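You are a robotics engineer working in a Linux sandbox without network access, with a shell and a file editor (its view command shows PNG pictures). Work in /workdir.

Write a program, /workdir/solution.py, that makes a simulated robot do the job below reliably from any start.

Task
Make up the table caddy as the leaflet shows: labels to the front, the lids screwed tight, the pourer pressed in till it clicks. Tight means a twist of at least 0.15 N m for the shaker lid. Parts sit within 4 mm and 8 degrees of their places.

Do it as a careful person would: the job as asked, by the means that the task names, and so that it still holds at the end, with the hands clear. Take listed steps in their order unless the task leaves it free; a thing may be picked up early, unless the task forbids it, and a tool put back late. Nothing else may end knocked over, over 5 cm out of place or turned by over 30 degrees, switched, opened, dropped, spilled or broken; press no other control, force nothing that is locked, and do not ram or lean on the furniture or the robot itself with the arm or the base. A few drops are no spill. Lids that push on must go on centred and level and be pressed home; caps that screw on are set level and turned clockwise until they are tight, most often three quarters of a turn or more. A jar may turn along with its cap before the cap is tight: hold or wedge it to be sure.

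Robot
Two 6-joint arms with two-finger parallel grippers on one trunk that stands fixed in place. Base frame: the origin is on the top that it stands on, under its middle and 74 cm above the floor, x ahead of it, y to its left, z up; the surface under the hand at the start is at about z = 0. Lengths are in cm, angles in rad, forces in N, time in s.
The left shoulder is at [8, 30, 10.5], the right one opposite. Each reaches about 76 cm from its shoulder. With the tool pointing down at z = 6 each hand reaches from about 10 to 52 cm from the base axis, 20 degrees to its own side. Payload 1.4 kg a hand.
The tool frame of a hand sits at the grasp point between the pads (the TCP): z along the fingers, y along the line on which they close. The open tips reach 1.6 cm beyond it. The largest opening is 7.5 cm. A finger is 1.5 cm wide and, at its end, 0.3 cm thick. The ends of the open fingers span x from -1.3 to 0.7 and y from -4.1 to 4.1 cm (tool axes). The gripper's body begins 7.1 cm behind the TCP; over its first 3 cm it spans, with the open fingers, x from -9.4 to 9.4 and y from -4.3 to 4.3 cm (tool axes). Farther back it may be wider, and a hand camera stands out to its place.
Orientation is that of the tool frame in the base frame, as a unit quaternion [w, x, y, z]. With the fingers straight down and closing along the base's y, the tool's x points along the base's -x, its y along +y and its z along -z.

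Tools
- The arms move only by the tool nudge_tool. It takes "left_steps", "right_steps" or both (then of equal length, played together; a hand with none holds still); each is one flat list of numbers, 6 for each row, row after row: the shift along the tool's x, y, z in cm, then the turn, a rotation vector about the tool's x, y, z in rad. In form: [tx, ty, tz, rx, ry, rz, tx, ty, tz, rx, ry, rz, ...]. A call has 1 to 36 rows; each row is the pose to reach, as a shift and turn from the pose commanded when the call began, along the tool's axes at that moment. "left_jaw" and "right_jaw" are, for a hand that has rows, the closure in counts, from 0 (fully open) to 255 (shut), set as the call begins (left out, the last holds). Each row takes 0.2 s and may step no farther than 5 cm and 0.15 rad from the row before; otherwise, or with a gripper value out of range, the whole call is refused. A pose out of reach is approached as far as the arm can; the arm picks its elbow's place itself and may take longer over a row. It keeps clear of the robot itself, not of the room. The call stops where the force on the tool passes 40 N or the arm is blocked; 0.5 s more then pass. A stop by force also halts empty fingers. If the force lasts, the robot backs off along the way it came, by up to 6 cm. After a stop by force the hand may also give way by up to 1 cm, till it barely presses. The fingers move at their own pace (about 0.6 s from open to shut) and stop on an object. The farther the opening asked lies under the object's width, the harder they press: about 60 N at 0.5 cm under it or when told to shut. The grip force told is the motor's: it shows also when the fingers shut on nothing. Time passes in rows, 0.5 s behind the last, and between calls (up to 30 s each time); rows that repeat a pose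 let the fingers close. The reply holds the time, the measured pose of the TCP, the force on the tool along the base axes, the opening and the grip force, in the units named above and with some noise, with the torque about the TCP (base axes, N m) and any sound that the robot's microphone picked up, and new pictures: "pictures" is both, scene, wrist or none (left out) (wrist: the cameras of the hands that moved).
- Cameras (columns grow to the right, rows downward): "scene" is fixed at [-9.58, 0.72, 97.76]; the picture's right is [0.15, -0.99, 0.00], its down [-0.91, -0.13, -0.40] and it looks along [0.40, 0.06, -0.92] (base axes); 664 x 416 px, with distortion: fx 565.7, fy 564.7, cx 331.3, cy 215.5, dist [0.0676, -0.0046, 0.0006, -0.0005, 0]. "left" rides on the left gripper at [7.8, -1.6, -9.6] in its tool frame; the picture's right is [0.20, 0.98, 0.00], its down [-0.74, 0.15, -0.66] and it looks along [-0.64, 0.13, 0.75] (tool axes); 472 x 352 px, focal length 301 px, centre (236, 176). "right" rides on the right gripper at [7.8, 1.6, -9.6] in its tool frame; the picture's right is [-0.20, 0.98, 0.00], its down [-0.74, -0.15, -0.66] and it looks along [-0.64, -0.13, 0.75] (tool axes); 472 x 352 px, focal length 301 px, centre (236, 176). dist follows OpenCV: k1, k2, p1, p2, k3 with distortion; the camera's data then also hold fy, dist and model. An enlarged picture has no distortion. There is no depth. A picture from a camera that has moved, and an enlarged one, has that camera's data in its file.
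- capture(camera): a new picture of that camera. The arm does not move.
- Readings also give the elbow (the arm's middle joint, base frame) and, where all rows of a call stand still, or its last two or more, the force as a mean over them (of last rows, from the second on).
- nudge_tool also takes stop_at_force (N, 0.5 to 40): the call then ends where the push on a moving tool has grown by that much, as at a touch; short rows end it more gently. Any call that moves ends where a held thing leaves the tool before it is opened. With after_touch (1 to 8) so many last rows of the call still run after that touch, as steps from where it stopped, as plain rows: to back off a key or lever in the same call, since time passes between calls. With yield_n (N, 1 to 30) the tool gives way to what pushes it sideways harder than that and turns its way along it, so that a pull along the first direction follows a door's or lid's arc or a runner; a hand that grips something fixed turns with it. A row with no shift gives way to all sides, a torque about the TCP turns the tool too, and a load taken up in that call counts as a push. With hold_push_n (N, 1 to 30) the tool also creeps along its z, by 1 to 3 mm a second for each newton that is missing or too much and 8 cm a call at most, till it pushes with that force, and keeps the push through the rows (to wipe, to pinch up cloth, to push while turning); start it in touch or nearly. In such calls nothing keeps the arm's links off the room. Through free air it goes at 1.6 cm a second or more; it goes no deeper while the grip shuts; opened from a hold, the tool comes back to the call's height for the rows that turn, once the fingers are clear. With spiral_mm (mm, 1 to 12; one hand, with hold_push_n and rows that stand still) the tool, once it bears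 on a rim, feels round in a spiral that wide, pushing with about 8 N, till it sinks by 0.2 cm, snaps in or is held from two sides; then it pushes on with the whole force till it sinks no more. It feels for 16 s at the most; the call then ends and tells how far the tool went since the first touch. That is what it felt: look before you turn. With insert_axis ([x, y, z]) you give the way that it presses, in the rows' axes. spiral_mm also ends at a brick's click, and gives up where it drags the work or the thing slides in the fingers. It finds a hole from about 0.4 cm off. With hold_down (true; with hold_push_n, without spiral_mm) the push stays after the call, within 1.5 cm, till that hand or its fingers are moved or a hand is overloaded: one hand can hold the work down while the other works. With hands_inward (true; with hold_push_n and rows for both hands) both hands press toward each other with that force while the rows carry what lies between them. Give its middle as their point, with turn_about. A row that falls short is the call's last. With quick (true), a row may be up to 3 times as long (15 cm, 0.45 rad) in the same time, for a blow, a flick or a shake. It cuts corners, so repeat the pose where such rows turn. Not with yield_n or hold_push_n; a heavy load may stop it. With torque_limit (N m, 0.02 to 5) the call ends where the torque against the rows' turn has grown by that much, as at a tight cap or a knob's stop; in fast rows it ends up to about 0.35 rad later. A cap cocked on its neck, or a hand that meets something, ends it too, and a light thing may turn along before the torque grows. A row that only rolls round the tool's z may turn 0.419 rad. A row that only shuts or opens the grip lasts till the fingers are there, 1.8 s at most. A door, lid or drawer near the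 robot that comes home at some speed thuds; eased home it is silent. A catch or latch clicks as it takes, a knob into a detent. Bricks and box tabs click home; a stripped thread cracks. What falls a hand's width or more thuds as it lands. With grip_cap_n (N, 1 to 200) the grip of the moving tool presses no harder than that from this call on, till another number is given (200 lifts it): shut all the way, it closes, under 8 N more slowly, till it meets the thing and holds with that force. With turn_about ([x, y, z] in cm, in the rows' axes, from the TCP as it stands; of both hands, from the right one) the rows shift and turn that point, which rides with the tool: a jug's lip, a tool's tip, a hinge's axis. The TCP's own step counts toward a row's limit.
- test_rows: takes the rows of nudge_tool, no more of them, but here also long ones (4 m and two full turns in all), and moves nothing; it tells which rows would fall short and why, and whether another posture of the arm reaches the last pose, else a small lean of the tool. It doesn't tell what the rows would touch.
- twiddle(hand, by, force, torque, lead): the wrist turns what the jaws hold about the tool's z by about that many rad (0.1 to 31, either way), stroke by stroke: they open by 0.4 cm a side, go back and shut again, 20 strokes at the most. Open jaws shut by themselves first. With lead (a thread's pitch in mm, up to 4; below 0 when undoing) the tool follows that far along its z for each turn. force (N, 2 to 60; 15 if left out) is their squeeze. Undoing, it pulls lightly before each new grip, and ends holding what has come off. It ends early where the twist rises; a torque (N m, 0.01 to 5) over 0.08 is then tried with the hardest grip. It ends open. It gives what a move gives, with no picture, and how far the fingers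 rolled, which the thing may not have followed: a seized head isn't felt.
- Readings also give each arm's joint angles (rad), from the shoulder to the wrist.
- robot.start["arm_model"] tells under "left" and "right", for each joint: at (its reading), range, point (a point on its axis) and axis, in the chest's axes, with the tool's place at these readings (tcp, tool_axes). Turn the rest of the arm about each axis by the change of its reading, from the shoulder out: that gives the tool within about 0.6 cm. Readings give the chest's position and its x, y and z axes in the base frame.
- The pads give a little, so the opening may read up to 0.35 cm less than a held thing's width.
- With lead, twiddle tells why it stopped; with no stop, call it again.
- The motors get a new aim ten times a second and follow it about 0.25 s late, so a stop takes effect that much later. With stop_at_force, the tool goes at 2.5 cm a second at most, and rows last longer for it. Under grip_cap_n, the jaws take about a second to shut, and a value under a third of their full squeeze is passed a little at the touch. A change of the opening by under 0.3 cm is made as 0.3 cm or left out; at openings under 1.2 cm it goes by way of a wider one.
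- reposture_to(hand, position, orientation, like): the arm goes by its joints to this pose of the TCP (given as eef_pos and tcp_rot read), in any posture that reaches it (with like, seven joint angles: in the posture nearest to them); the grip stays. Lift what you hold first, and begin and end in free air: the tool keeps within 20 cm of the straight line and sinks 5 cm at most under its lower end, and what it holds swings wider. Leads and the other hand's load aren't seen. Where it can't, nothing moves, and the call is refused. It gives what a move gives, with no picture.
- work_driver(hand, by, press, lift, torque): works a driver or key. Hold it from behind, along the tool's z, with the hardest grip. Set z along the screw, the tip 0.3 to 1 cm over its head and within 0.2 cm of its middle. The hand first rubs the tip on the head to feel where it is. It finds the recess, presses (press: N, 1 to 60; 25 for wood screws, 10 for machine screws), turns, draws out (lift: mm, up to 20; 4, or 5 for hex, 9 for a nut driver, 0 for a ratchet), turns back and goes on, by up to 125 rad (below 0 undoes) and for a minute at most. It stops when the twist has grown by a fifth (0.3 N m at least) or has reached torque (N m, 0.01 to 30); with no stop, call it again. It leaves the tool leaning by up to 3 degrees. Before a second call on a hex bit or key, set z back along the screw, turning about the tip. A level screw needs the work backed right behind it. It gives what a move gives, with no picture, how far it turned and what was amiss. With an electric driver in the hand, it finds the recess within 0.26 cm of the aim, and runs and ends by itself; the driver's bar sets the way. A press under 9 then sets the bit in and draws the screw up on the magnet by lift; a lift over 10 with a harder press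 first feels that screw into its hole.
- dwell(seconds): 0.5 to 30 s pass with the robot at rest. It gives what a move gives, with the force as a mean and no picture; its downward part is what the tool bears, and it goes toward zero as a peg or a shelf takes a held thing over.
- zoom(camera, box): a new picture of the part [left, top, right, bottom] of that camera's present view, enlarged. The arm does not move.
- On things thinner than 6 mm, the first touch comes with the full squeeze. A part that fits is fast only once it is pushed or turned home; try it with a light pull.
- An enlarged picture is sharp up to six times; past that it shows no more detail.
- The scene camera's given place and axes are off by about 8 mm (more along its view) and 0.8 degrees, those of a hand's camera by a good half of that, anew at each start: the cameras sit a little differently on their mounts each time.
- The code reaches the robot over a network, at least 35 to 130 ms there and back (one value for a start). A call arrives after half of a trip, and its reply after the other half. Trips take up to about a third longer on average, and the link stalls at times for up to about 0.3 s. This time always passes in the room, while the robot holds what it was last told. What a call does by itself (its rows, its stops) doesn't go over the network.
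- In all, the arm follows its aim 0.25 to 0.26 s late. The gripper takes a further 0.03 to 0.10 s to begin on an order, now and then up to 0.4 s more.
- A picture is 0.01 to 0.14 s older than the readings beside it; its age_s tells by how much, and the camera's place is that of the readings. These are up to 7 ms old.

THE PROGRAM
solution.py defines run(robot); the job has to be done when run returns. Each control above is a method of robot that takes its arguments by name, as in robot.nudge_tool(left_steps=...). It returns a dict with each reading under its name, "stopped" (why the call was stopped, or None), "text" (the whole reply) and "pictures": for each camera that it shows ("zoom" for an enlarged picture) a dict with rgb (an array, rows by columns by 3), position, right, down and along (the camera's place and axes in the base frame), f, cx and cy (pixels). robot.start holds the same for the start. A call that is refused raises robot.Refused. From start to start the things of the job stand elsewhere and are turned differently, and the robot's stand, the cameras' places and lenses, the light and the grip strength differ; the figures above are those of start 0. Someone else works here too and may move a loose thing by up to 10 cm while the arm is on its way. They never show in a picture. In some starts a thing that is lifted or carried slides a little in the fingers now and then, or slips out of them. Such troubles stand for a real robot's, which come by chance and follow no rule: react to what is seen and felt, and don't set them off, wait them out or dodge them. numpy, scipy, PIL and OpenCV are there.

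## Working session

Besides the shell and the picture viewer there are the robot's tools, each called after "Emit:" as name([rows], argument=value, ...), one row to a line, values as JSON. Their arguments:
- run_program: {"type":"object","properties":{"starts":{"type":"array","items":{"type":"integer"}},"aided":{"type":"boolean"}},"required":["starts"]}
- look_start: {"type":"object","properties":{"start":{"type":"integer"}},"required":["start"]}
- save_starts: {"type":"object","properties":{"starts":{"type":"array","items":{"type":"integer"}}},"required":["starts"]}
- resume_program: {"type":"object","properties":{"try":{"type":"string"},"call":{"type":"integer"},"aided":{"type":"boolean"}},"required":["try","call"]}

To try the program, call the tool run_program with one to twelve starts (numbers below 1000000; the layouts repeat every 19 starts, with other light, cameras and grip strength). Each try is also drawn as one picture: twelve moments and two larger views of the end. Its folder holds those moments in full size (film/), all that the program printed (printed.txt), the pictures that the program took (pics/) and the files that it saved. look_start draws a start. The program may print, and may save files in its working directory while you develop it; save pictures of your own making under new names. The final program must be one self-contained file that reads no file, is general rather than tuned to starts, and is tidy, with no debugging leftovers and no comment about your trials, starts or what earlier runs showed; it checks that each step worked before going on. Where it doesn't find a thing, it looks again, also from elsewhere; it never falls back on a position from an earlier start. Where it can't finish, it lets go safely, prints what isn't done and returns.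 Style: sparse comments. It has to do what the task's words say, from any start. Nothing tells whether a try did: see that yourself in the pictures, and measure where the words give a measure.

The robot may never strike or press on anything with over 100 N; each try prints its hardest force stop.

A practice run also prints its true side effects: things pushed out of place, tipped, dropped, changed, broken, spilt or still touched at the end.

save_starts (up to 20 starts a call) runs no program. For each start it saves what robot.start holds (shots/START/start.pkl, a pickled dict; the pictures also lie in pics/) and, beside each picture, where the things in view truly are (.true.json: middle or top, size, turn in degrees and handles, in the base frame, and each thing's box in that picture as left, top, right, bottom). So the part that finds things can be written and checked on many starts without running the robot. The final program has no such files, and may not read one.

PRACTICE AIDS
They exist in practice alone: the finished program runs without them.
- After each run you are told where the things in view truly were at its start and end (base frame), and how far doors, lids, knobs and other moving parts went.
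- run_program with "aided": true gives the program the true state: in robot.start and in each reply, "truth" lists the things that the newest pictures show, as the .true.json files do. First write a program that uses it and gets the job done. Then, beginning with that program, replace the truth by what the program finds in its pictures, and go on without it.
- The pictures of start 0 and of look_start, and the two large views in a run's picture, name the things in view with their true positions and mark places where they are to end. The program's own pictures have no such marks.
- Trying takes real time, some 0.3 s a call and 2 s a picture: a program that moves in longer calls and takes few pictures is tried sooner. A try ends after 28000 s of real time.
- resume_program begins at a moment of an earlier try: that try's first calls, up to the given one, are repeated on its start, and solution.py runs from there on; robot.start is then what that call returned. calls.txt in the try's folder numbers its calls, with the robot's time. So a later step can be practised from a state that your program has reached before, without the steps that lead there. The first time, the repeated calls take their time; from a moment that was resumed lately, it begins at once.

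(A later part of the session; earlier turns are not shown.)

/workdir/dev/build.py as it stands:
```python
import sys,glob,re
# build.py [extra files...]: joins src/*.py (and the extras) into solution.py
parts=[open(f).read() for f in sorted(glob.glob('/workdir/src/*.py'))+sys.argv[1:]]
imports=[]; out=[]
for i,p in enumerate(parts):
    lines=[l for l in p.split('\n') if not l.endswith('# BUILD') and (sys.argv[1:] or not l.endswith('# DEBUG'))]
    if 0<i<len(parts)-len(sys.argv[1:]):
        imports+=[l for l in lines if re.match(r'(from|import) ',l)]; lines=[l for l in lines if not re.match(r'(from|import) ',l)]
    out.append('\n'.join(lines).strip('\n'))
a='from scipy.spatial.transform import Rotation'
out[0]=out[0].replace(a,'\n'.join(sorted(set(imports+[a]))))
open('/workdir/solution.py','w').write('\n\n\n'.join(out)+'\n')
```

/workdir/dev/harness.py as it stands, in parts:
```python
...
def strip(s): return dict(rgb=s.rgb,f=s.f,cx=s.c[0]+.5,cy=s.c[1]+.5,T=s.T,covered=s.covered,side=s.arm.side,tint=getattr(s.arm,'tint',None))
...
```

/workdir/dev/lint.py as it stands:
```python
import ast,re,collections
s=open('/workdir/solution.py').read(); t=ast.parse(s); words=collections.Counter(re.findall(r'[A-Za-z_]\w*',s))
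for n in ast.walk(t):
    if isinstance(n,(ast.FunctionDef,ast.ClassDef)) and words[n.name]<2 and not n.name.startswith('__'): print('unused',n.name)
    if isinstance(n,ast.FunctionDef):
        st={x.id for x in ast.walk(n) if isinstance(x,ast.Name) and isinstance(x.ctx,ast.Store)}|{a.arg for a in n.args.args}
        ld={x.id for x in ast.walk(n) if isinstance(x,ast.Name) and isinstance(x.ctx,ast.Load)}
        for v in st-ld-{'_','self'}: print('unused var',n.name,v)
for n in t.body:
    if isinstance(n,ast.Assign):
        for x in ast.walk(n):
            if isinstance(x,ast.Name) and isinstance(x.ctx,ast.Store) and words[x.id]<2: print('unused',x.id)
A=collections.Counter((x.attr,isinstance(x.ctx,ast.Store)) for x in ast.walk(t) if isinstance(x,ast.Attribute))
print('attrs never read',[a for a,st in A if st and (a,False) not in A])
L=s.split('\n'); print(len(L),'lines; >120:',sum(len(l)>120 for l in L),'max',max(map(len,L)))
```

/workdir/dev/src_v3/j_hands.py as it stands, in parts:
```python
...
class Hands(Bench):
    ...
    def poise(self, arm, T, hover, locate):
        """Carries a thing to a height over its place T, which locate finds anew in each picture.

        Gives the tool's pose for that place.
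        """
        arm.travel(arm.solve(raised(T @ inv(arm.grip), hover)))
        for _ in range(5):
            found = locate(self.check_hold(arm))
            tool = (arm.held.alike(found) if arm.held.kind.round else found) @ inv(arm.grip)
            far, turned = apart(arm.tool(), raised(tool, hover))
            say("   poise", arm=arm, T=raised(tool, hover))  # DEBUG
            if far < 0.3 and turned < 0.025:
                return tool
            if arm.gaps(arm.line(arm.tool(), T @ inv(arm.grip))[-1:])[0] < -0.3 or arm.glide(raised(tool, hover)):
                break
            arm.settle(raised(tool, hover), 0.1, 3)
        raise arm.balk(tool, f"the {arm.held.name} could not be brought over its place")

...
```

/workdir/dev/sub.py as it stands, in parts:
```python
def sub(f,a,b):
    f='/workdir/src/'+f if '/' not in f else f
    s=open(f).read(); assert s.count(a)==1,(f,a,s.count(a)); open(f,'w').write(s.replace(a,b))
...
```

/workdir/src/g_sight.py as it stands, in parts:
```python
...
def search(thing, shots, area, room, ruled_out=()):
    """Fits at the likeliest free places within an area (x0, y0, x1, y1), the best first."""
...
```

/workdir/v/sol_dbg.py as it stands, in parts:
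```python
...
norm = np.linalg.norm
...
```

```bash
cd /workdir && grep -v "# DEBUG" src/k_job.py
```

```text
from j_hands import *  # BUILD


# ---------------------------------------------------------------- the job

LID_TOUCH, LID_HOME, POURER_HOME, SIGN_FOOT = 7.6, 7.0, 11.2, 1.0
TURN, PITCH, TIGHT = 0.04, 0.045, 0.4


def stroke(arm, T, G, skip, begun=False):
    """The longest run of tool poses by which an arm can turn a lid at T clockwise with the hold G.

    Once the turning has begun, it is a run that the hand is on.
    """
    tools = T @ spin(2, -np.arange(0, 4 * np.pi, TURN)) @ G
    Q = arm.solve(np.array([tools, raised(tools, 1.2), raised(tools, -1.2)]))
    free = arm.gaps(np.nan_to_num(Q[0]), 6.2, skip, alone=True) > (0.4 if begun else 0.5)
    good = np.flatnonzero(free & (arm.leeway(Q).min(0) > (0.015 if begun else 0.03)))
    runs, off = np.split(good, np.flatnonzero(np.diff(good) > 1) + 1), apart(arm.tool(), tools)[1] * begun
    return tools[max(runs, key=lambda run: TURN * len(run) - 12 * off[run].min(initial=np.pi))]


def stroke_costs(arm, T, skip):
    holds = HOLDS[LID]
    cost = np.full(len(holds.G), np.inf)
    for tilt in (-30, -15, 0, 15):
        angle = TURN * len(stroke(arm, T, holds.G[holds.tilt == tilt][0], skip))
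        cost[holds.tilt == tilt] = 5 * ramp(angle, 4, 1) + abs(tilt) / 30 if angle > 0.9 else np.inf
    return cost


class Job(Hands):
    """The leaflet's steps."""

    wound = 0.0  # how far the present lid has been turned
    pressed = False

    def fetch(self, thing, goal, whim):
        """Ends with a thing in a hand that can bring it to its goal."""
        for _ in range(7):
            self.inspect(thing)
            try:
                leg = plan(self.arms, thing, goal if thing.faced or thing.name not in PRINT else None, whim)
            except Trouble:
                self.push(thing, whim)
                continue
            self.grasp(thing, leg)
            self.lift(leg.arm)
            if leg.final:
                return leg.arm
            self.set_down(leg.arm, leg.end)
        raise Trouble(f"the {thing.name} cannot be turned the right way")

    def gauge(self, thing, under=None):
        """Measures a thing that has been put in its place; gives its pose on what is under it."""
        shots = []
        for _ in range(4):
            shots.append(self.close_up(thing, shots, also=under))
            fit = fuse(thing, thing.T, shots[-2:])
            if len(shots) > 1 and merit(fit) > LIKELY:
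                thing.move_to(fit.T)
                return inv(fuse(under, under.T, shots[-2:]).T if under else self.spot_caddy(shots[-1])) @ thing.T
        self.relocate(thing)
        raise Trouble(f"the {thing.name} is not where it was put")

    def spot(self, thing, shot):
        fit = coloured(thing, track(thing, thing.T, shot, on_table(thing, thing.T, 0.15, 0.08, 0.008, 0.03)), [shot])
        if fit.amount < 45:
            return fit.T if fit.support > 0.4 else thing.T
        if merit(fit) < 0.45:
            raise Trouble(f"the {thing.name} is no longer where it was")
        return fit.T

    def pocket(self, jar, whim):
        place = shift((POCKET_X, POCKETS[jar.name], POCKET_FLOOR))
        if not sits(jar, self.caddy.T @ place):
            goal = Goal(self.caddy.T @ place, 3.0)
            arm = self.fetch(jar, goal, whim)
            aim = partial(self.poise, arm, goal.T, goal.hover, lambda shot: self.spot_caddy(shot) @ place)
            self.feed(arm, aim, CADDY_TOP - POCKET_FLOOR, 0.12)
            self.let_go(arm, goal.T)
        jar.faced = False
        self.inspect(jar)
        if not (jar.faced and sits(jar, self.caddy.T @ place)):
            raise Trouble(f"the {jar.name} does not sit right")

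    def cap(self, jar, whim):
        if whim:
            self.pocket(jar, whim)
        start = raised(jar.T, LID_TOUCH)
        lids = [thing for thing in self.room.things if thing.kind is LID]
        lids = [lid for lid in lids if not self.in_caddy(lid) or norm(lid.T[:2, 3] - start[:2, 3]) < 4] or lids
        lid = min(lids, key=lambda lid: norm(lid.middle - start[:3, 3]))
        goal = Goal(start, 1.4, lambda arm: stroke_costs(arm, start, (jar, lid)))
        again = centred(inv(jar.T) @ lid.T, LID_TOUCH + 0.4)
        if again:
            leg = plan(self.arms, lid, goal, whim)
            arm, G = leg.arm, HOLDS[LID].G[leg.hold]
            lid.T = leg.start = stroke(arm, lid.T, G, (jar, lid))[3] @ inv(G)
            self.grasp(lid, leg)
        else:
            arm = self.fetch(lid, goal, whim)
            first = stroke(arm, start, inv(arm.grip), (jar, lid))[3] @ arm.grip
            tool = self.poise(arm, first, goal.hover, lambda shot: raised(self.spot(jar, shot), LID_TOUCH))
            arm.settle(raised(tool, 0.8), 0.04)
            for height in (0.4, 0.0, -0.3):
                arm.settle(raised(tool, height), 0, 1)
            if arm.emptied():
                raise Trouble("the lid slipped out of the fingers")
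            lid.T, self.wound = tool @ arm.grip, 0.0
        self.screw(arm, jar, lid)
        seat = self.gauge(lid, jar)
        if not centred(seat, LID_HOME + (0.6 if self.wound > 5 else 0.25)):
            raise Trouble(f"the {jar.name} shaker's lid is not down")

    def screw(self, arm, jar, lid):
        """Turns a lid that is held on its jar till it is tight, pressing on it so that the caddy stays put."""
        G, arm.held, snug = inv(arm.grip), None, False
        for _ in range(14):
            tools = stroke(arm, lid.T, G, (jar, lid), begun=True)
            k, sunk = apart(arm.tool(), tools)[1].argmin(), 0.0
            if arm.opening > 5:
                arm.play(arm.solve(tools[k::-3]))
                arm.settle(tools[0], 0.08, 3)
                arm.jaws(0)
                k = 0
            while k < len(tools) - 1 and not arm.emptied():
                part = tools[[k + 1] * 3] if snug else tools[k + 1:k + 37]
                sunk = min(sunk + PITCH * TURN * len(part), lid.T[2, 3] - jar.T[2, 3] - LID_HOME)
                deeper, limit = (1.2, 0.6) if snug else (0.5, 0.15)
                stopped = arm.play(arm.solve(raised(part, -sunk - deeper)), torque_limit=limit)
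                k, before = apart(arm.tool(arm.aimed()), tools)[1].argmin(), k
                self.wound += TURN * (k - before)
                if stopped and "torque" not in stopped:
                    raise Trouble(f"the lid could not be turned on: {stopped}")
                if snug and (arm.torque[2] > TIGHT or stopped):
                    k = apart(arm.tool(), tools)[1].argmin()
                    lid.T = raised(tools[k], -sunk) @ inv(G) @ spin(2, 0.09)
                    arm.glide(lid.T @ G, 0.4)
                    return self.release(arm, 4.4, 3.0)
                snug = snug or stopped or arm.torque[2] > 0.18
            lid.T = raised(lid.T, -sunk)
            arm.glide(raised(tools[k], -sunk), 0.6)
            arm.jaws(6)
            G = HOLDS[LID].G[arm.leg.hold]
        raise Trouble("the lid does not take")

    def plug(self, cruet, pourer, whim):
        if whim:
            self.pocket(cruet, whim)
        holds, home = HOLDS[POURER], raised(cruet.T, POURER_HOME)
        # The wrist gives way too much to press with a hold from the side.
        sideways = np.abs(holds.tilt) > 30
        goal = Goal(home, 2.3, lambda arm: np.where(holds.usual, 4.0 * sideways, np.inf))
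        if not centred(inv(cruet.T) @ pourer.T, POURER_HOME + 0.6):
            arm = self.fetch(pourer, goal, whim)
            aim = partial(self.poise, arm, arm.leg.end, goal.hover,
                          lambda shot: raised(self.spot(cruet, shot), POURER_HOME))
            self.feed(arm, aim, 1.3, 0.1)
            if sideways[arm.leg.hold]:
                self.let_go(arm, home)
                if not centred(self.gauge(pourer, cruet), POURER_HOME + 0.6):
                    raise Trouble("the pourer is not in the neck")
        if not any(arm.held for arm in self.arms):
            self.grasp(pourer, plan(self.arms, pourer, goal, whim))
        arm = next(arm for arm in self.arms if arm.held)
        clicked, firm = self.press(arm)
        self.let_go(arm, home)
        # A pourer that is home already gives no second click.
        done, self.pressed = clicked or (firm and self.pressed), clicked or firm
        seat = self.gauge(pourer, cruet)
        if not (done and centred(seat, POURER_HOME + 0.6)):
            raise Trouble("the pourer has not clicked in")

    def press(self, arm):
        """Pushes the held thing straight down, harder and harder; tells if it clicked, and if it took the full push."""
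        tool, arm.sounds = arm.tool(), []
        for _ in range(40):
            arm.settle(raised(tool, arm.tool()[2, 3] - tool[2, 3] - 0.45), 0, 1, 0.4)
            clicked, firm = any("snap" in heard or "click" in heard for heard in arm.sounds), arm.force[2] > 22
            if clicked or firm:
                break
        return clicked, firm

    def post(self, sign, whim):
        slot = shift((*SLOT[:2], SIGN_FOOT))
        goal = Goal(self.caddy.T @ slot, SLOT[2] - SIGN_FOOT + 0.9)
        if not sits(sign, goal.T):
            arm = self.fetch(sign, goal, whim)
            self.feed(arm, partial(self.line_up, arm, goal.hover), SLOT[2] - SIGN_FOOT, 0.12)
            self.leave_plumb(arm)
        for tries_left in range(max(2 - whim, 0), -1, -1):
            seat = self.gauge(sign)
            if not sits(sign, goal.T):
                raise Trouble("the sign does not sit right")
            if abs(seat[0, 2]) < 0.028 or not tries_left:
                return
            leg = plan(self.arms, sign, goal, whim)
            self.grasp(sign, leg)
            self.watch(leg.arm)
            self.leave_plumb(leg.arm)

    def line_up(self, arm, hover):
        """Holds the sign over its slot; gives the tool's pose that puts it in."""
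        place = inv(self.caddy.T) @ arm.leg.end
        T = self.poise(arm, arm.leg.end, hover, lambda shot: self.spot_caddy(shot) @ place) @ arm.grip
        self.watch(arm)
        arm.grip = inv(arm.tool()) @ self.side_view(arm, T @ inv(place))
        return T @ inv(arm.grip)

    def watch(self, arm):
        """Brings the other hand's camera in line with the edge of the held sign."""
        with contextlib.suppress(Trouble):
            self.come_near(arm.held, [], grid((-0.6, 0.6), [0.8 * arm.other.sign], [0]) @ self.caddy.T[:3, :3].T)

    def side_view(self, arm, caddy):
        """The held sign's pose as the other hand sees it next to the caddy, which is taken to be at the given pose."""
        sign = arm.held
        around = np.r_[sign.corners, apply(caddy, block((-1, -4, 3), (5, 4, 3)))]
        shot = screen_off(arm.other.look(around), self.room.things)
        shot.screens += [(arm, arm.tool(), faces_of(piece)) for piece in finger_corners(arm.opening + 0.2)]
        shot.T = caddy @ inv(self.spot_caddy(shot)) @ shot.T
        fit = track(sign, sign.T, shot, spread(sign, sign.T, caddy, 0.2, 0.03, 0.1, 0.003, 0.03, 0.01))
        return fit.T if fit.support > 0.5 and fit.amount > 25 else sign.T

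    def leave_plumb(self, arm):
        """Stands the held sign plumb in its slot, so that it doesn't tip, and lets it go."""
        arm.relax()
        for _ in range(4):
            lean = (inv(self.caddy.T) @ self.side_view(arm, self.caddy.T))[0, 2]
            if abs(lean) < 0.005:
                break
            foot = pose(self.caddy.T[:3, :3], arm.held.T[:3, 3])
            arm.settle(foot @ spin(1, -lean) @ inv(foot) @ arm.tool(), 0.03, 4)
        self.let_go(arm, arm.held.T)

    # ------------------------------------------------------------ seeing it through

    def recover(self, attempt):
        """Frees the hands after a step has gone wrong, and finds again what may have moved."""
        dropped = []
        for arm in self.arms:
            arm.relax()
            if arm.held and arm.emptied():
                dropped.append(arm.held)
                arm.held.fallen, arm.held = True, None
            elif arm.held:
                self.put_back(arm)
            elif arm.opening > 0.3 and arm.reply[arm.side + "_grip_force"] > 10:
                self.release(arm, arm.opening, 3.0)
            arm.rise()
        for thing in dropped:
            self.relocate(thing)
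        if self.awake:
            self.check_caddy()
        if self.awake and attempt in (2, 5):
            for thing in [thing for thing in self.room.things if thing.kind in HOLDS and not self.in_caddy(thing)]:
                with contextlib.suppress(Trouble):
                    self.inspect(thing)

    def persist(self, step, *things):
        """Tries a step, each time less bound to the easiest way; tells whether it got done."""
        for attempt in range(8):
            try:
                if attempt:
                    self.recover(attempt)
                step(*things, attempt)
                return True
            except Exception as trouble:
                print(f"setback: {trouble}")
        return False

    def make_up(self):
        """Works through the leaflet; gives what is left undone."""
        if not self.persist(self.wake):
            return ["everything"]
        shakers, cruet = [self.room[name] for name in ("cheese", "chilli", "oregano")], self.room["oil"]
        steps = [(f"{jar.name} shaker in its pocket", self.pocket, jar) for jar in shakers]
        steps += [(f"lid tight on the {jar.name} shaker", self.cap, jar) for jar in shakers]
        steps += [("cruet in its pocket", self.pocket, cruet),
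                  ("pourer pressed in", self.plug, cruet, self.room["pourer"]),
                  ("sign in its slot", self.post, self.room["sign"])]
        while steps and self.persist(*steps[0][1:]):
            steps.pop(0)
        return [step[0] for step in steps]

    def stand_clear(self):
        for arm in self.arms:
            try:
                if arm.held and not arm.emptied():
                    self.put_back(arm)
            except Exception:
                self.lower(arm, raised(arm.tool(), -arm.held.corners[:, 2].min()))
                self.let_go(arm, arm.held.T)
            arm.held = None
            arm.rise()
        for arm in self.arms:
            with contextlib.suppress(Trouble):
                arm.park()


def sits(thing, T, near=0.6, askew=0.14):
    far, turned = apart(thing.T, T if thing.name in PRINT else thing.alike(T))
    return far < near and turned < askew


def centred(seat, height):
    """Whether a cap with this pose on its jar is level on the neck, no higher than given."""
    return norm(seat[:2, 3]) < 0.65 and height - 2 < seat[2, 3] < height and seat[2, 2] > np.cos(0.1)


def run(robot):
    job = Job(robot)
    undone = job.make_up()
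    job.stand_clear()
    print("not done: " + "; ".join(undone) if undone else "the caddy is made up")
```

```bash
cd /workdir/dev && python - <<'EOF'
from sub import *
sub('j_hands.py','''        for _ in range(5):
            found = locate''','''        for k in range(5):
            found = locate''')
sub('j_hands.py','if far < 0.3 and turned < 0.025:','if far < 0.3 + 0.04 * k and turned < 0.025 + 0.005 * k:')
EOF
cd .. && python dev/build.py && python dev/lint.py && cp solution.py dev/final_v3.py && python dev/build.py dev/loud0.py dev/harness.py
```

```text
unused var wake _attempt
attrs never read []
2373 lines; >120: 0 max 120
```

Emit:
run_program(starts=[96,97,98,99,120,121,122,123], aided=true)

```text
start 96: the program ran to its end; ended at 1654 s after 722 calls; force stops 0; side effects: none; picture: runs/053_start96/film.png
truly, at the start (base frame, cm): cheese shaker middle [26.4, 19.4, 4.9], turned -176.0 degrees; chilli shaker middle [39.9, 33.1, 4.9], turned -164.0 degrees; oregano shaker middle [46.9, -24.6, 4.9], turned -38.0 degrees; oil cruet middle [57.9, -28.6, 2.3], turned -117.0 degrees; table number sign middle [36.0, -29.7, 8.4], turned -90.0 degrees; shaker lid middle [34.1, 22.0, 1.7], turned -6.0 degrees; shaker lid middle [32.1, 34.2, 1.7], turned -148.0 degrees; shaker lid middle [28.5, -25.2, 1.7], turned -90.0 degrees; oil pourer middle [29.0, -34.2, 4.1], turned -90.0 degrees; sign rest middle [36.0, -29.7, 2.6], turned -90.0 degrees; white parts board middle [37.3, 27.8, 0.4], turned -82.0 degrees; grey parts board middle [36.5, -29.8, 1.1], turned -90.0 degrees; napkin middle [36.2, -57.1, 1.6], its own corners [[40.2, -60.3, 0.1], [35.0, -66.2, 1.6], [25.8, -54.1, 0.1], [46.0, -44.5, 0.1]], 34% lying open;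 table caddy middle [37.7, -2.0, 2.5], turned -90.0 degrees; caddy leaflet middle [63.2, -2.0, 13.3], turned -90.0 degrees
truly, at the end (base frame, cm): cheese shaker middle [36.2, 9.7, 5.1], turned -92.0 degrees; chilli shaker middle [36.4, 1.9, 5.1], turned -91.0 degrees; oregano shaker middle [36.2, -5.9, 5.1], turned -91.0 degrees; oil cruet middle [36.3, -13.7, 7.3], turned -90.0 degrees; table number sign middle [41.2, -2.0, 8.1], turned -90.0 degrees; shaker lid middle [36.2, 9.7, 8.9], turned 96.0 degrees; shaker lid middle [36.2, -5.9, 8.9], turned 167.0 degrees; shaker lid middle [36.4, 1.9, 8.9], turned -33.0 degrees; oil pourer middle [36.3, -13.7, 15.4], turned -15.0 degrees; napkin middle [36.2, -57.1, 1.6], its own corners [[40.2, -60.3, 0.1], [35.0, -66.2, 1.6], [25.8, -54.1, 0.1], [46.0, -44.5, 0.1]], 34% lying open; sign rest middle [35.9, -29.7, 2.6], turned -90.0 degrees; grey parts board middle [36.5, -29.8, 1.1], turned -90.0 degrees; white parts board middle [37.3, 27.8, 0.4], turned -82.0 degrees
the caddy is made up
calls 723 cpu 214 MB 338

start 97: the program ran to its end; ended at 1400 s after 615 calls; force stops 0; side effects: none; picture: runs/053_start97/film.png
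truly, at the start (base frame, cm): cheese shaker middle [37.6, 54.3, 4.9], turned -8.0 degrees; chilli shaker middle [46.7, 45.5, 4.9], turned -147.0 degrees; oregano shaker middle [42.6, -2.7, 4.9], turned -22.0 degrees; oil cruet middle [43.3, -16.9, 7.1], turned 156.0 degrees; table number sign middle [33.7, -10.0, 8.4], turned -88.0 degrees; shaker lid middle [31.8, 38.8, 1.7], turned -123.0 degrees; shaker lid middle [30.7, 50.2, 1.7], turned -90.0 degrees; shaker lid middle [26.1, -5.8, 1.7], turned -88.0 degrees; oil pourer middle [26.9, -14.8, 4.1], turned -88.0 degrees; napkin middle [36.2, -37.1, 1.6], its own corners [[40.2, -40.3, 0.1], [35.0, -46.2, 1.6], [25.8, -34.1, 0.1], [46.0, -24.5, 0.1]], 34% lying open; sign rest middle [33.7, -10.0, 2.6], turned -88.0 degrees; grey parts board middle [34.2, -10.0, 1.1], turned -88.0 degrees; white parts board middle [36.7, 46.0, 0.4], turned -90.0 degrees
truly, at the end (base frame, cm): cheese shaker middle [36.4, 29.6, 5.1], turned -90.0 degrees; chilli shaker middle [36.2, 21.8, 5.1], turned -91.0 degrees; oregano shaker middle [36.2, 14.0, 5.1], turned -90.0 degrees; oil cruet middle [36.4, 6.2, 7.3], turned -90.0 degrees; table number sign middle [41.4, 18.0, 8.1], turned -90.0 degrees; shaker lid middle [36.4, 29.6, 8.9], turned -118.0 degrees; shaker lid middle [36.2, 21.8, 8.9], turned -99.0 degrees; shaker lid middle [36.2, 14.0, 8.9], turned -49.0 degrees; oil pourer middle [36.4, 6.2, 15.4], turned -43.0 degrees; napkin middle [36.2, -37.1, 1.6], its own corners [[40.2, -40.3, 0.1], [35.0, -46.2, 1.6], [25.8, -34.1, 0.1], [46.0, -24.5, 0.1]], 34% lying open; white parts board middle [36.7, 46.0, 0.4], turned -90.0 degrees; table caddy middle [37.7, 18.0, 2.5], turned -90.0 degrees
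the caddy is made up
calls 616 cpu 160 MB 287

start 98: the program ran to its end; ended at 1590 s after 691 calls; force stops 0; side effects: none; picture: runs/053_start98/film.png
truly, at the start (base frame, cm): cheese shaker middle [34.8, 29.0, 4.9], turned -148.0 degrees; chilli shaker middle [32.6, 36.9, 4.9], turned -71.0 degrees; oregano shaker middle [31.7, -27.8, 4.9], turned 75.0 degrees; oil cruet middle [41.6, -38.6, 2.3], turned -1.0 degrees; table number sign middle [31.2, -20.0, 8.4], turned -90.0 degrees; shaker lid middle [23.9, 33.6, 1.7], turned -124.0 degrees; shaker lid middle [25.7, 40.2, 1.7], turned -90.0 degrees; shaker lid middle [23.7, -15.5, 1.7], turned -90.0 degrees; oil pourer middle [24.2, -24.5, 4.1], turned -90.0 degrees; white parts board middle [31.7, 36.0, 0.4], turned -90.0 degrees; sign rest middle [31.2, -20.0, 2.6], turned -90.0 degrees; grey parts board middle [31.7, -20.0, 1.1], turned -90.0 degrees; napkin middle [31.2, -47.1, 1.6], its own corners [[35.2, -50.3, 0.1], [30.0, -56.2, 1.6], [20.8, -44.1, 0.1], [41.0, -34.5, 0.0]], 34% lying open; table caddy middle [32.7, 8.0, 2.5], turned -90.0 degrees; caddy leaflet middle [56.7, 4.6, 13.3], turned -90.0 degrees
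truly, at the end (base frame, cm): cheese shaker middle [31.2, 19.6, 5.1], turned -90.0 degrees; chilli shaker middle [31.2, 11.8, 5.1], turned -91.0 degrees; oregano shaker middle [31.2, 4.2, 5.1], turned -91.0 degrees; oil cruet middle [31.2, -3.7, 7.3], turned -90.0 degrees; table number sign middle [36.2, 8.1, 8.1], turned -89.0 degrees; shaker lid middle [31.2, 4.2, 8.9], turned -22.0 degrees; shaker lid middle [31.2, 11.8, 8.9], turned 68.0 degrees; oil pourer middle [31.2, -3.7, 15.4], turned 31.0 degrees; napkin middle [31.7, -46.8, 1.3], its own corners [[35.2, -50.5, 0.1], [31.4, -56.2, 1.4], [20.6, -44.1, 0.1], [41.0, -34.4, 0.2]], 36% lying open; white parts board middle [31.7, 36.0, 0.4], turned -90.0 degrees; sign rest middle [31.0, -20.0, 2.6], turned -90.0 degrees; grey parts board middle [31.7, -20.0, 1.1], turned -90.0 degrees
setback: the chilli has slid from its hold
the caddy is made up
calls 692 cpu 210 MB 338

start 99: the program ran to its end; ended at 1418 s after 594 calls; force stops 0; side effects: none; picture: runs/053_start99/film.png
truly, at the start (base frame, cm): cheese shaker middle [41.0, 29.7, 4.9], turned 96.0 degrees; chilli shaker middle [34.8, 38.8, 4.9], turned 16.0 degrees; oregano shaker middle [36.4, -26.6, 4.9], turned 52.0 degrees; oil cruet middle [27.9, -13.6, 7.1], turned 173.0 degrees; table number sign middle [28.7, -20.9, 8.4], turned -94.0 degrees; shaker lid middle [26.0, 29.9, 1.7], turned 25.0 degrees; shaker lid middle [19.8, -17.3, 1.7], turned -165.0 degrees; oil pourer middle [21.5, -24.9, 4.1], turned -94.0 degrees; sign rest middle [28.8, -20.8, 2.6], turned -94.0 degrees; grey parts board middle [29.3, -20.9, 1.1], turned -94.0 degrees; white parts board middle [31.7, 36.0, 0.4], turned -90.0 degrees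; napkin middle [31.2, -47.1, 1.6], its own corners [[35.2, -50.3, 0.1], [30.0, -56.2, 1.6], [20.8, -44.1, 0.1], [41.0, -34.5, 0.1]], 34% lying open; table caddy middle [32.7, 8.0, 2.5], turned -90.0 degrees; caddy leaflet middle [55.9, 3.1, 13.3], turned -86.0 degrees
truly, at the end (base frame, cm): cheese shaker middle [31.4, 19.7, 5.1], turned -90.0 degrees; chilli shaker middle [31.2, 11.8, 5.1], turned -90.0 degrees; oregano shaker middle [31.2, 4.2, 5.1], turned -89.0 degrees; oil cruet middle [31.4, -3.6, 7.3], turned -90.0 degrees; table number sign middle [36.5, 7.9, 8.1], turned -90.0 degrees; shaker lid middle [31.4, 19.7, 8.9], turned 120.0 degrees; shaker lid middle [31.2, 11.8, 8.9], turned -39.0 degrees; shaker lid middle [31.2, 4.2, 8.9], turned -45.0 degrees; oil pourer middle [31.4, -3.6, 15.4], turned -5.0 degrees; napkin middle [31.2, -47.1, 1.6], its own corners [[35.2, -50.3, 0.1], [30.0, -56.2, 1.6], [20.8, -44.1, 0.1], [41.0, -34.5, 0.1]], 34% lying open; white parts board middle [31.7, 36.0, 0.4], turned -90.0 degrees; sign rest middle [28.6, -20.8, 2.6], turned -94.0 degrees; grey parts board middle [29.2, -20.9, 1.1], turned -94.0 degrees
the caddy is made up
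calls 595 cpu 175 MB 276

start 120: the simulator could not run this start; take another

start 121: the program ran to its end; ended at 1647 s after 709 calls; force stops 0; side effects: none; picture: runs/053_start121/film.png
truly, at the start (base frame, cm): cheese shaker middle [38.0, 21.1, 4.9], turned 85.0 degrees; chilli shaker middle [48.2, 33.2, 4.9], turned -173.0 degrees; oregano shaker middle [44.8, -22.6, 4.9], turned -175.0 degrees; oil cruet middle [57.9, -42.3, 2.3], turned -22.0 degrees; table number sign middle [36.6, -30.8, 8.4], turned -93.0 degrees; shaker lid middle [29.9, 21.4, 1.7], turned -94.0 degrees; shaker lid middle [30.4, 29.8, 1.7], turned -94.0 degrees; shaker lid middle [29.4, -25.9, 1.7], turned -93.0 degrees; oil pourer middle [29.4, -35.0, 4.1], turned -93.0 degrees; sign rest middle [36.6, -30.8, 2.6], turned -93.0 degrees; grey parts board middle [37.1, -30.8, 1.1], turned -93.0 degrees; white parts board middle [36.1, 25.2, 0.4], turned -94.0 degrees; napkin middle [36.2, -57.1, 1.6], its own corners [[40.2, -60.3, 0.1], [35.0, -66.2, 1.6], [25.8, -54.1, 0.1], [46.0, -44.5, 0.1]], 34% lying open; table caddy middle [37.7, -2.0, 2.5], turned -90.0 degrees; caddy leaflet middle [63.0, 2.5, 13.3], turned -90.0 degrees
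truly, at the end (base frame, cm): cheese shaker middle [36.2, 9.7, 5.1], turned -92.0 degrees; chilli shaker middle [36.2, 2.0, 5.1], turned -90.0 degrees; oregano shaker middle [36.2, -6.0, 5.1], turned -92.0 degrees; oil cruet middle [36.4, -13.8, 7.3], turned -90.0 degrees; table number sign middle [41.4, -1.9, 8.1], turned -89.0 degrees; shaker lid middle [36.2, 9.7, 8.9], turned 28.0 degrees; shaker lid middle [36.2, 2.0, 8.9], turned -10.0 degrees; shaker lid middle [36.2, -6.0, 8.9], turned -4.0 degrees; oil pourer middle [36.4, -13.8, 15.4], turned -20.0 degrees; napkin middle [36.2, -57.1, 1.6], its own corners [[40.2, -60.3, 0.1], [35.0, -66.2, 1.6], [25.8, -54.1, 0.1], [46.0, -44.5, 0.1]], 34% lying open; sign rest middle [36.5, -30.8, 2.6], turned -93.0 degrees; grey parts board middle [37.1, -30.8, 1.1], turned -93.0 degrees; white parts board middle [36.1, 25.2, 0.4], turned -94.0 degrees
the caddy is made up
calls 710 cpu 233 MB 341

start 122: the program ran to its end; ended at 1523 s after 664 calls; force stops 0; side effects: none; picture: runs/053_start122/film.png
truly, at the start (base frame, cm): cheese shaker middle [40.9, 29.7, 4.9], turned -36.0 degrees; chilli shaker middle [41.6, 41.7, 4.9], turned 47.0 degrees; oregano shaker middle [38.7, -12.3, 4.9], turned -107.0 degrees; oil cruet middle [41.4, -26.8, 7.1], turned 155.0 degrees; table number sign middle [31.8, -19.4, 8.4], turned -90.0 degrees; shaker lid middle [32.3, 32.0, 1.7], turned 134.0 degrees; shaker lid middle [30.7, 40.2, 1.7], turned -90.0 degrees; shaker lid middle [25.0, -13.8, 1.7], turned -77.0 degrees; oil pourer middle [24.8, -23.9, 4.1], turned -90.0 degrees; white parts board middle [36.7, 36.0, 0.4], turned -90.0 degrees; sign rest middle [31.8, -19.4, 2.6],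 turned -90.0 degrees; grey parts board middle [32.3, -19.4, 1.1], turned -90.0 degrees; napkin middle [36.2, -47.1, 1.6], its own corners [[40.2, -50.3, 0.1], [35.0, -56.2, 1.6], [25.8, -44.1, 0.1], [46.0, -34.5, 0.1]], 34% lying open; table caddy middle [37.7, 8.0, 2.5], turned -90.0 degrees; caddy leaflet middle [57.1, 1.6, 13.3], turned -90.0 degrees
truly, at the end (base frame, cm): cheese shaker middle [36.2, 19.7, 5.1], turned -92.0 degrees; chilli shaker middle [36.3, 11.8, 5.1], turned -92.0 degrees; oregano shaker middle [36.2, 4.1, 5.1], turned -89.0 degrees; oil cruet middle [36.2, -3.8, 7.3], turned -90.0 degrees; table number sign middle [41.5, 7.9, 8.1], turned -89.0 degrees; shaker lid middle [36.2, 19.7, 8.9], turned -104.0 degrees; shaker lid middle [36.2, 4.1, 8.9], turned -163.0 degrees; shaker lid middle [36.3, 11.8, 8.9], turned 95.0 degrees; oil pourer middle [36.2, -3.8, 15.4], turned 0.0 degrees; napkin middle [36.2, -47.1, 1.6], its own corners [[40.2, -50.3, 0.1], [35.0, -56.2, 1.6], [25.8, -44.1, 0.1], [46.0, -34.5, 0.1]], 34% lying open; white parts board middle [36.7, 36.0, 0.4], turned -90.0 degrees; sign rest middle [31.8, -19.4, 2.6], turned -90.0 degrees; grey parts board middle [32.3, -19.4, 1.1], turned -90.0 degrees
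the caddy is made up
calls 665 cpu 178 MB 299

start 123: the program ran to its end; ended at 1481 s after 669 calls; force stops 0; side effects: none; picture: runs/053_start123/film.png
truly, at the start (base frame, cm): cheese shaker middle [40.8, 27.6, 4.9], turned -71.0 degrees; chilli shaker middle [55.7, 39.5, 2.3], turned 67.0 degrees; oregano shaker middle [46.4, -15.8, 4.9], turned -94.0 degrees; table number sign middle [36.2, -20.0, 8.4], turned -90.0 degrees; shaker lid middle [31.3, 29.1, 1.7], turned -104.0 degrees; shaker lid middle [30.0, 43.2, 1.7], turned 47.0 degrees; shaker lid middle [28.0, -13.4, 1.7], turned 52.0 degrees; oil pourer middle [29.2, -24.5, 4.1], turned -90.0 degrees; white parts board middle [36.7, 36.0, 0.4], turned -90.0 degrees; sign rest middle [36.2, -20.0, 2.6], turned -90.0 degrees; grey parts board middle [36.7, -20.0, 1.1], turned -90.0 degrees; napkin middle [36.2, -47.1, 1.6], its own corners [[40.2, -50.3, 0.1], [35.0, -56.2, 1.6], [25.8, -44.1, 0.1], [46.0, -34.5, 0.1]], 34% lying open; table caddy middle [37.7, 8.0, 2.5], turned -90.0 degrees; caddy leaflet middle [62.5, 8.4, 13.3], turned -91.0 degrees
truly, at the end (base frame, cm): cheese shaker middle [36.3, 19.6, 5.1], turned -91.0 degrees; chilli shaker middle [36.2, 11.8, 5.1], turned -91.0 degrees; oregano shaker middle [36.3, 4.2, 5.1], turned -91.0 degrees; oil cruet middle [36.2, -3.6, 7.3], turned -91.0 degrees; table number sign middle [41.6, 8.0, 8.1], turned -90.0 degrees; shaker lid middle [36.3, 19.6, 8.9], turned -117.0 degrees; shaker lid middle [36.3, 4.2, 8.9], turned 44.0 degrees; shaker lid middle [36.2, 11.8, 8.9], turned -166.0 degrees; oil pourer middle [36.2, -3.6, 15.4], turned -1.0 degrees; napkin middle [36.2, -47.1, 1.6], its own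 corners [[40.2, -50.3, 0.1], [35.0, -56.2, 1.6], [25.8, -44.1, 0.1], [46.0, -34.5, 0.1]], 34% lying open; white parts board middle [36.7, 36.0, 0.4], turned -90.0 degrees; sign rest middle [36.1, -20.0, 2.6], turned -90.0 degrees; grey parts board middle [36.7, -20.0, 1.1], turned -90.0 degrees
the caddy is made up
calls 670 cpu 186 MB 284
```

```bash
cd /workdir; ls -la runs/053_start120 runs/047_start1013 runs/046_start1001 2>&1 | head -40; tail -5 runs/053_start120/lines.txt 2>/dev/null; cat > dev/audit.py <<'EOF'
import re,glob,sys,numpy as np
for f in sorted(sum([glob.glob(f'runs/{g}/lines.txt') for g in sys.argv[1:]],[])):
    for l in open(f):
        m=re.search(r'd\[([^\]]*)\] t(\d+)/(\d+)',l); big=m and (np.linalg.norm(np.array(m[1].split(),float))>0.9 or abs(int(m[2])-int(m[3]))>6)
        if big or ' ! ' in l and 'snap' not in l and 'torque' not in l or ' < ' in l or 'slid' in l or 'push' in l: print(f[5:-10],l.strip()[:150])
EOF
python dev/audit.py '05[23]_start*' | head -70
```

```text
ls: cannot access 'runs/053_start120': No such file or directory
ls: cannot access 'runs/047_start1013': No such file or directory
runs/046_start1001:
total 128
drwxr-xr-x   4 agent agent   4096 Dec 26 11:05 .
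drwxr-xr-x 164 agent agent   4096 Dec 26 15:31 ..
drwxr-xr-x   2 agent agent   4096 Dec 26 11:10 .link
drwxr-xr-x   2 agent agent   4096 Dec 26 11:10 pics
-rw-r--r--   1 agent agent      0 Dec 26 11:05 printed.txt
-rw-r--r--   1 agent agent 114320 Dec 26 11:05 solution.py
052_start112 522  slid 0.49 0.46 [-0.05  0.01  0.02  0.04  0.33  0.07] pourer d[ 0.2   0.22 -0.11] t89/89 y0
052_start16 594  slid 0.76 0.65 [ 0.21 -0.05  0.03  0.2   2.75 -0.41] sign d[ 0.13 -0.02 -0.18] t3/0 y0 faced
052_start87 161  slid 0.77 0.75 [ 0.13  0.   -0.13  0.16 -3.91  0.02] chilli d[ 0.15 -0.12  0.19] t4/4 y-0 faced
052_start87 550  slid 0.81 0.72 [ 0.04  0.   -0.05 -0.14 -0.56 -0.28] oil d[0.07 0.02 0.17] t1/1 y1 faced
052_start93 107    measure pourer 1 0.56 0.46 108 0.64 #10 BAD pourer d[-0.1   1.74  1.57] t138/90 y0
052_start93 109    measure pourer 1 0.37 0.29 79 0.49 #11 BAD pourer d[13.89  1.63  1.36] t137/90 y0
052_start93 128    measure pourer 1 0.12 0.14 128 0.00 #14 BAD pourer d[-22.94  22.51   4.79] t71/90 y0
052_start93 140   seek:1586 < take_stock:1563 < wake:1486 < persist:2347
052_start93 643  slid 0.81 0.70 [ 0.2   0.01  0.96 -0.3  -3.9   0.2 ] oil d[0.24 0.16 0.01] t4/4 y0 faced
052_start94 88   grasp:1903 < fetch:2117 < pocket:2150 < persist:2347
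053_start121 191  slid 0.77 0.60 [ 0.6   0.    1.93  0.07 -0.09 -0.35] oregano d[ 0.15  0.04 -0.19] t1/1 y0 faced
053_start97 172  slid 0.83 0.76 [-0.15 -0.1   0.15 -0.42 -0.01  0.  ] oregano d[ 0.17 -0.14 -0.05] t1/1 y1 faced
053_start98 124    measure chilli 1 0.44 0.35 152 0.48 #8 BAD chilli d[-4.53 -1.2   0.38] t17/0 y11
053_start98 152  slid 0.79 0.50 [1.08 0.02 3.45 0.27 0.28 1.03] BAD chilli d[-0.07  0.03 -0.42] t2/1 y3 faced
053_start98 152   check_hold:1970 < lift:1942 < fetch:2120 < pocket:2152 < persist:2349
053_start98 551  slid 0.70 0.55 [ 1.25  0.01  3.15  0.42 -0.81 -0.56] oil d[ 0.11 -0.24  0.26] t2/2 y-1 faced
```

```bash
cd /workdir && python dev/build.py && python dev/lint.py && cmp solution.py dev/final_v3.py && OMP_NUM_THREADS=1 python -c "import solution; print('import ok')"; grep -n "DEBUG\|BUILD\|say(\|snap(\|open(\|truth\|pickle\|print(" solution.py; md5sum solution.py; head -32 solution.py
```

```text
unused var wake _attempt
attrs never read []
2373 lines; >120: 0 max 120
import ok
2326:                print(f"setback: {trouble}")
2372:    print("not done: " + "; ".join(undone) if undone else "the caddy is made up")
7a650968a02c6c94b19db54472c6a717  solution.py
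"""Makes up the table caddy with two arms, guided by their hand cameras. Lengths in cm, angles in rad."""
import contextlib
import copy
import itertools
from dataclasses import dataclass, field
from functools import lru_cache, partial

import cv2
import numpy as np
from scipy.sparse.csgraph import dijkstra
from scipy.spatial import ConvexHull
from scipy.spatial.distance import cdist
from scipy.spatial.transform import Rotation

UP = np.array([0.0, 0.0, 1.0])
norm = np.linalg.norm


class Trouble(Exception):
    """A step did not work; it may be tried afresh."""


# ---------------------------------------------------------------- poses

def pose(R=None, p=(0.0, 0.0, 0.0)):
    R, p = np.eye(3) if R is None else np.asarray(R), np.asarray(p, float)
    T = np.zeros(np.broadcast_shapes(R.shape[:-2], p.shape[:-1]) + (4, 4))
    T[..., :3, :3], T[..., :3, 3], T[..., 3, 3] = R, p, 1.0
    return T


def shift(p):
```

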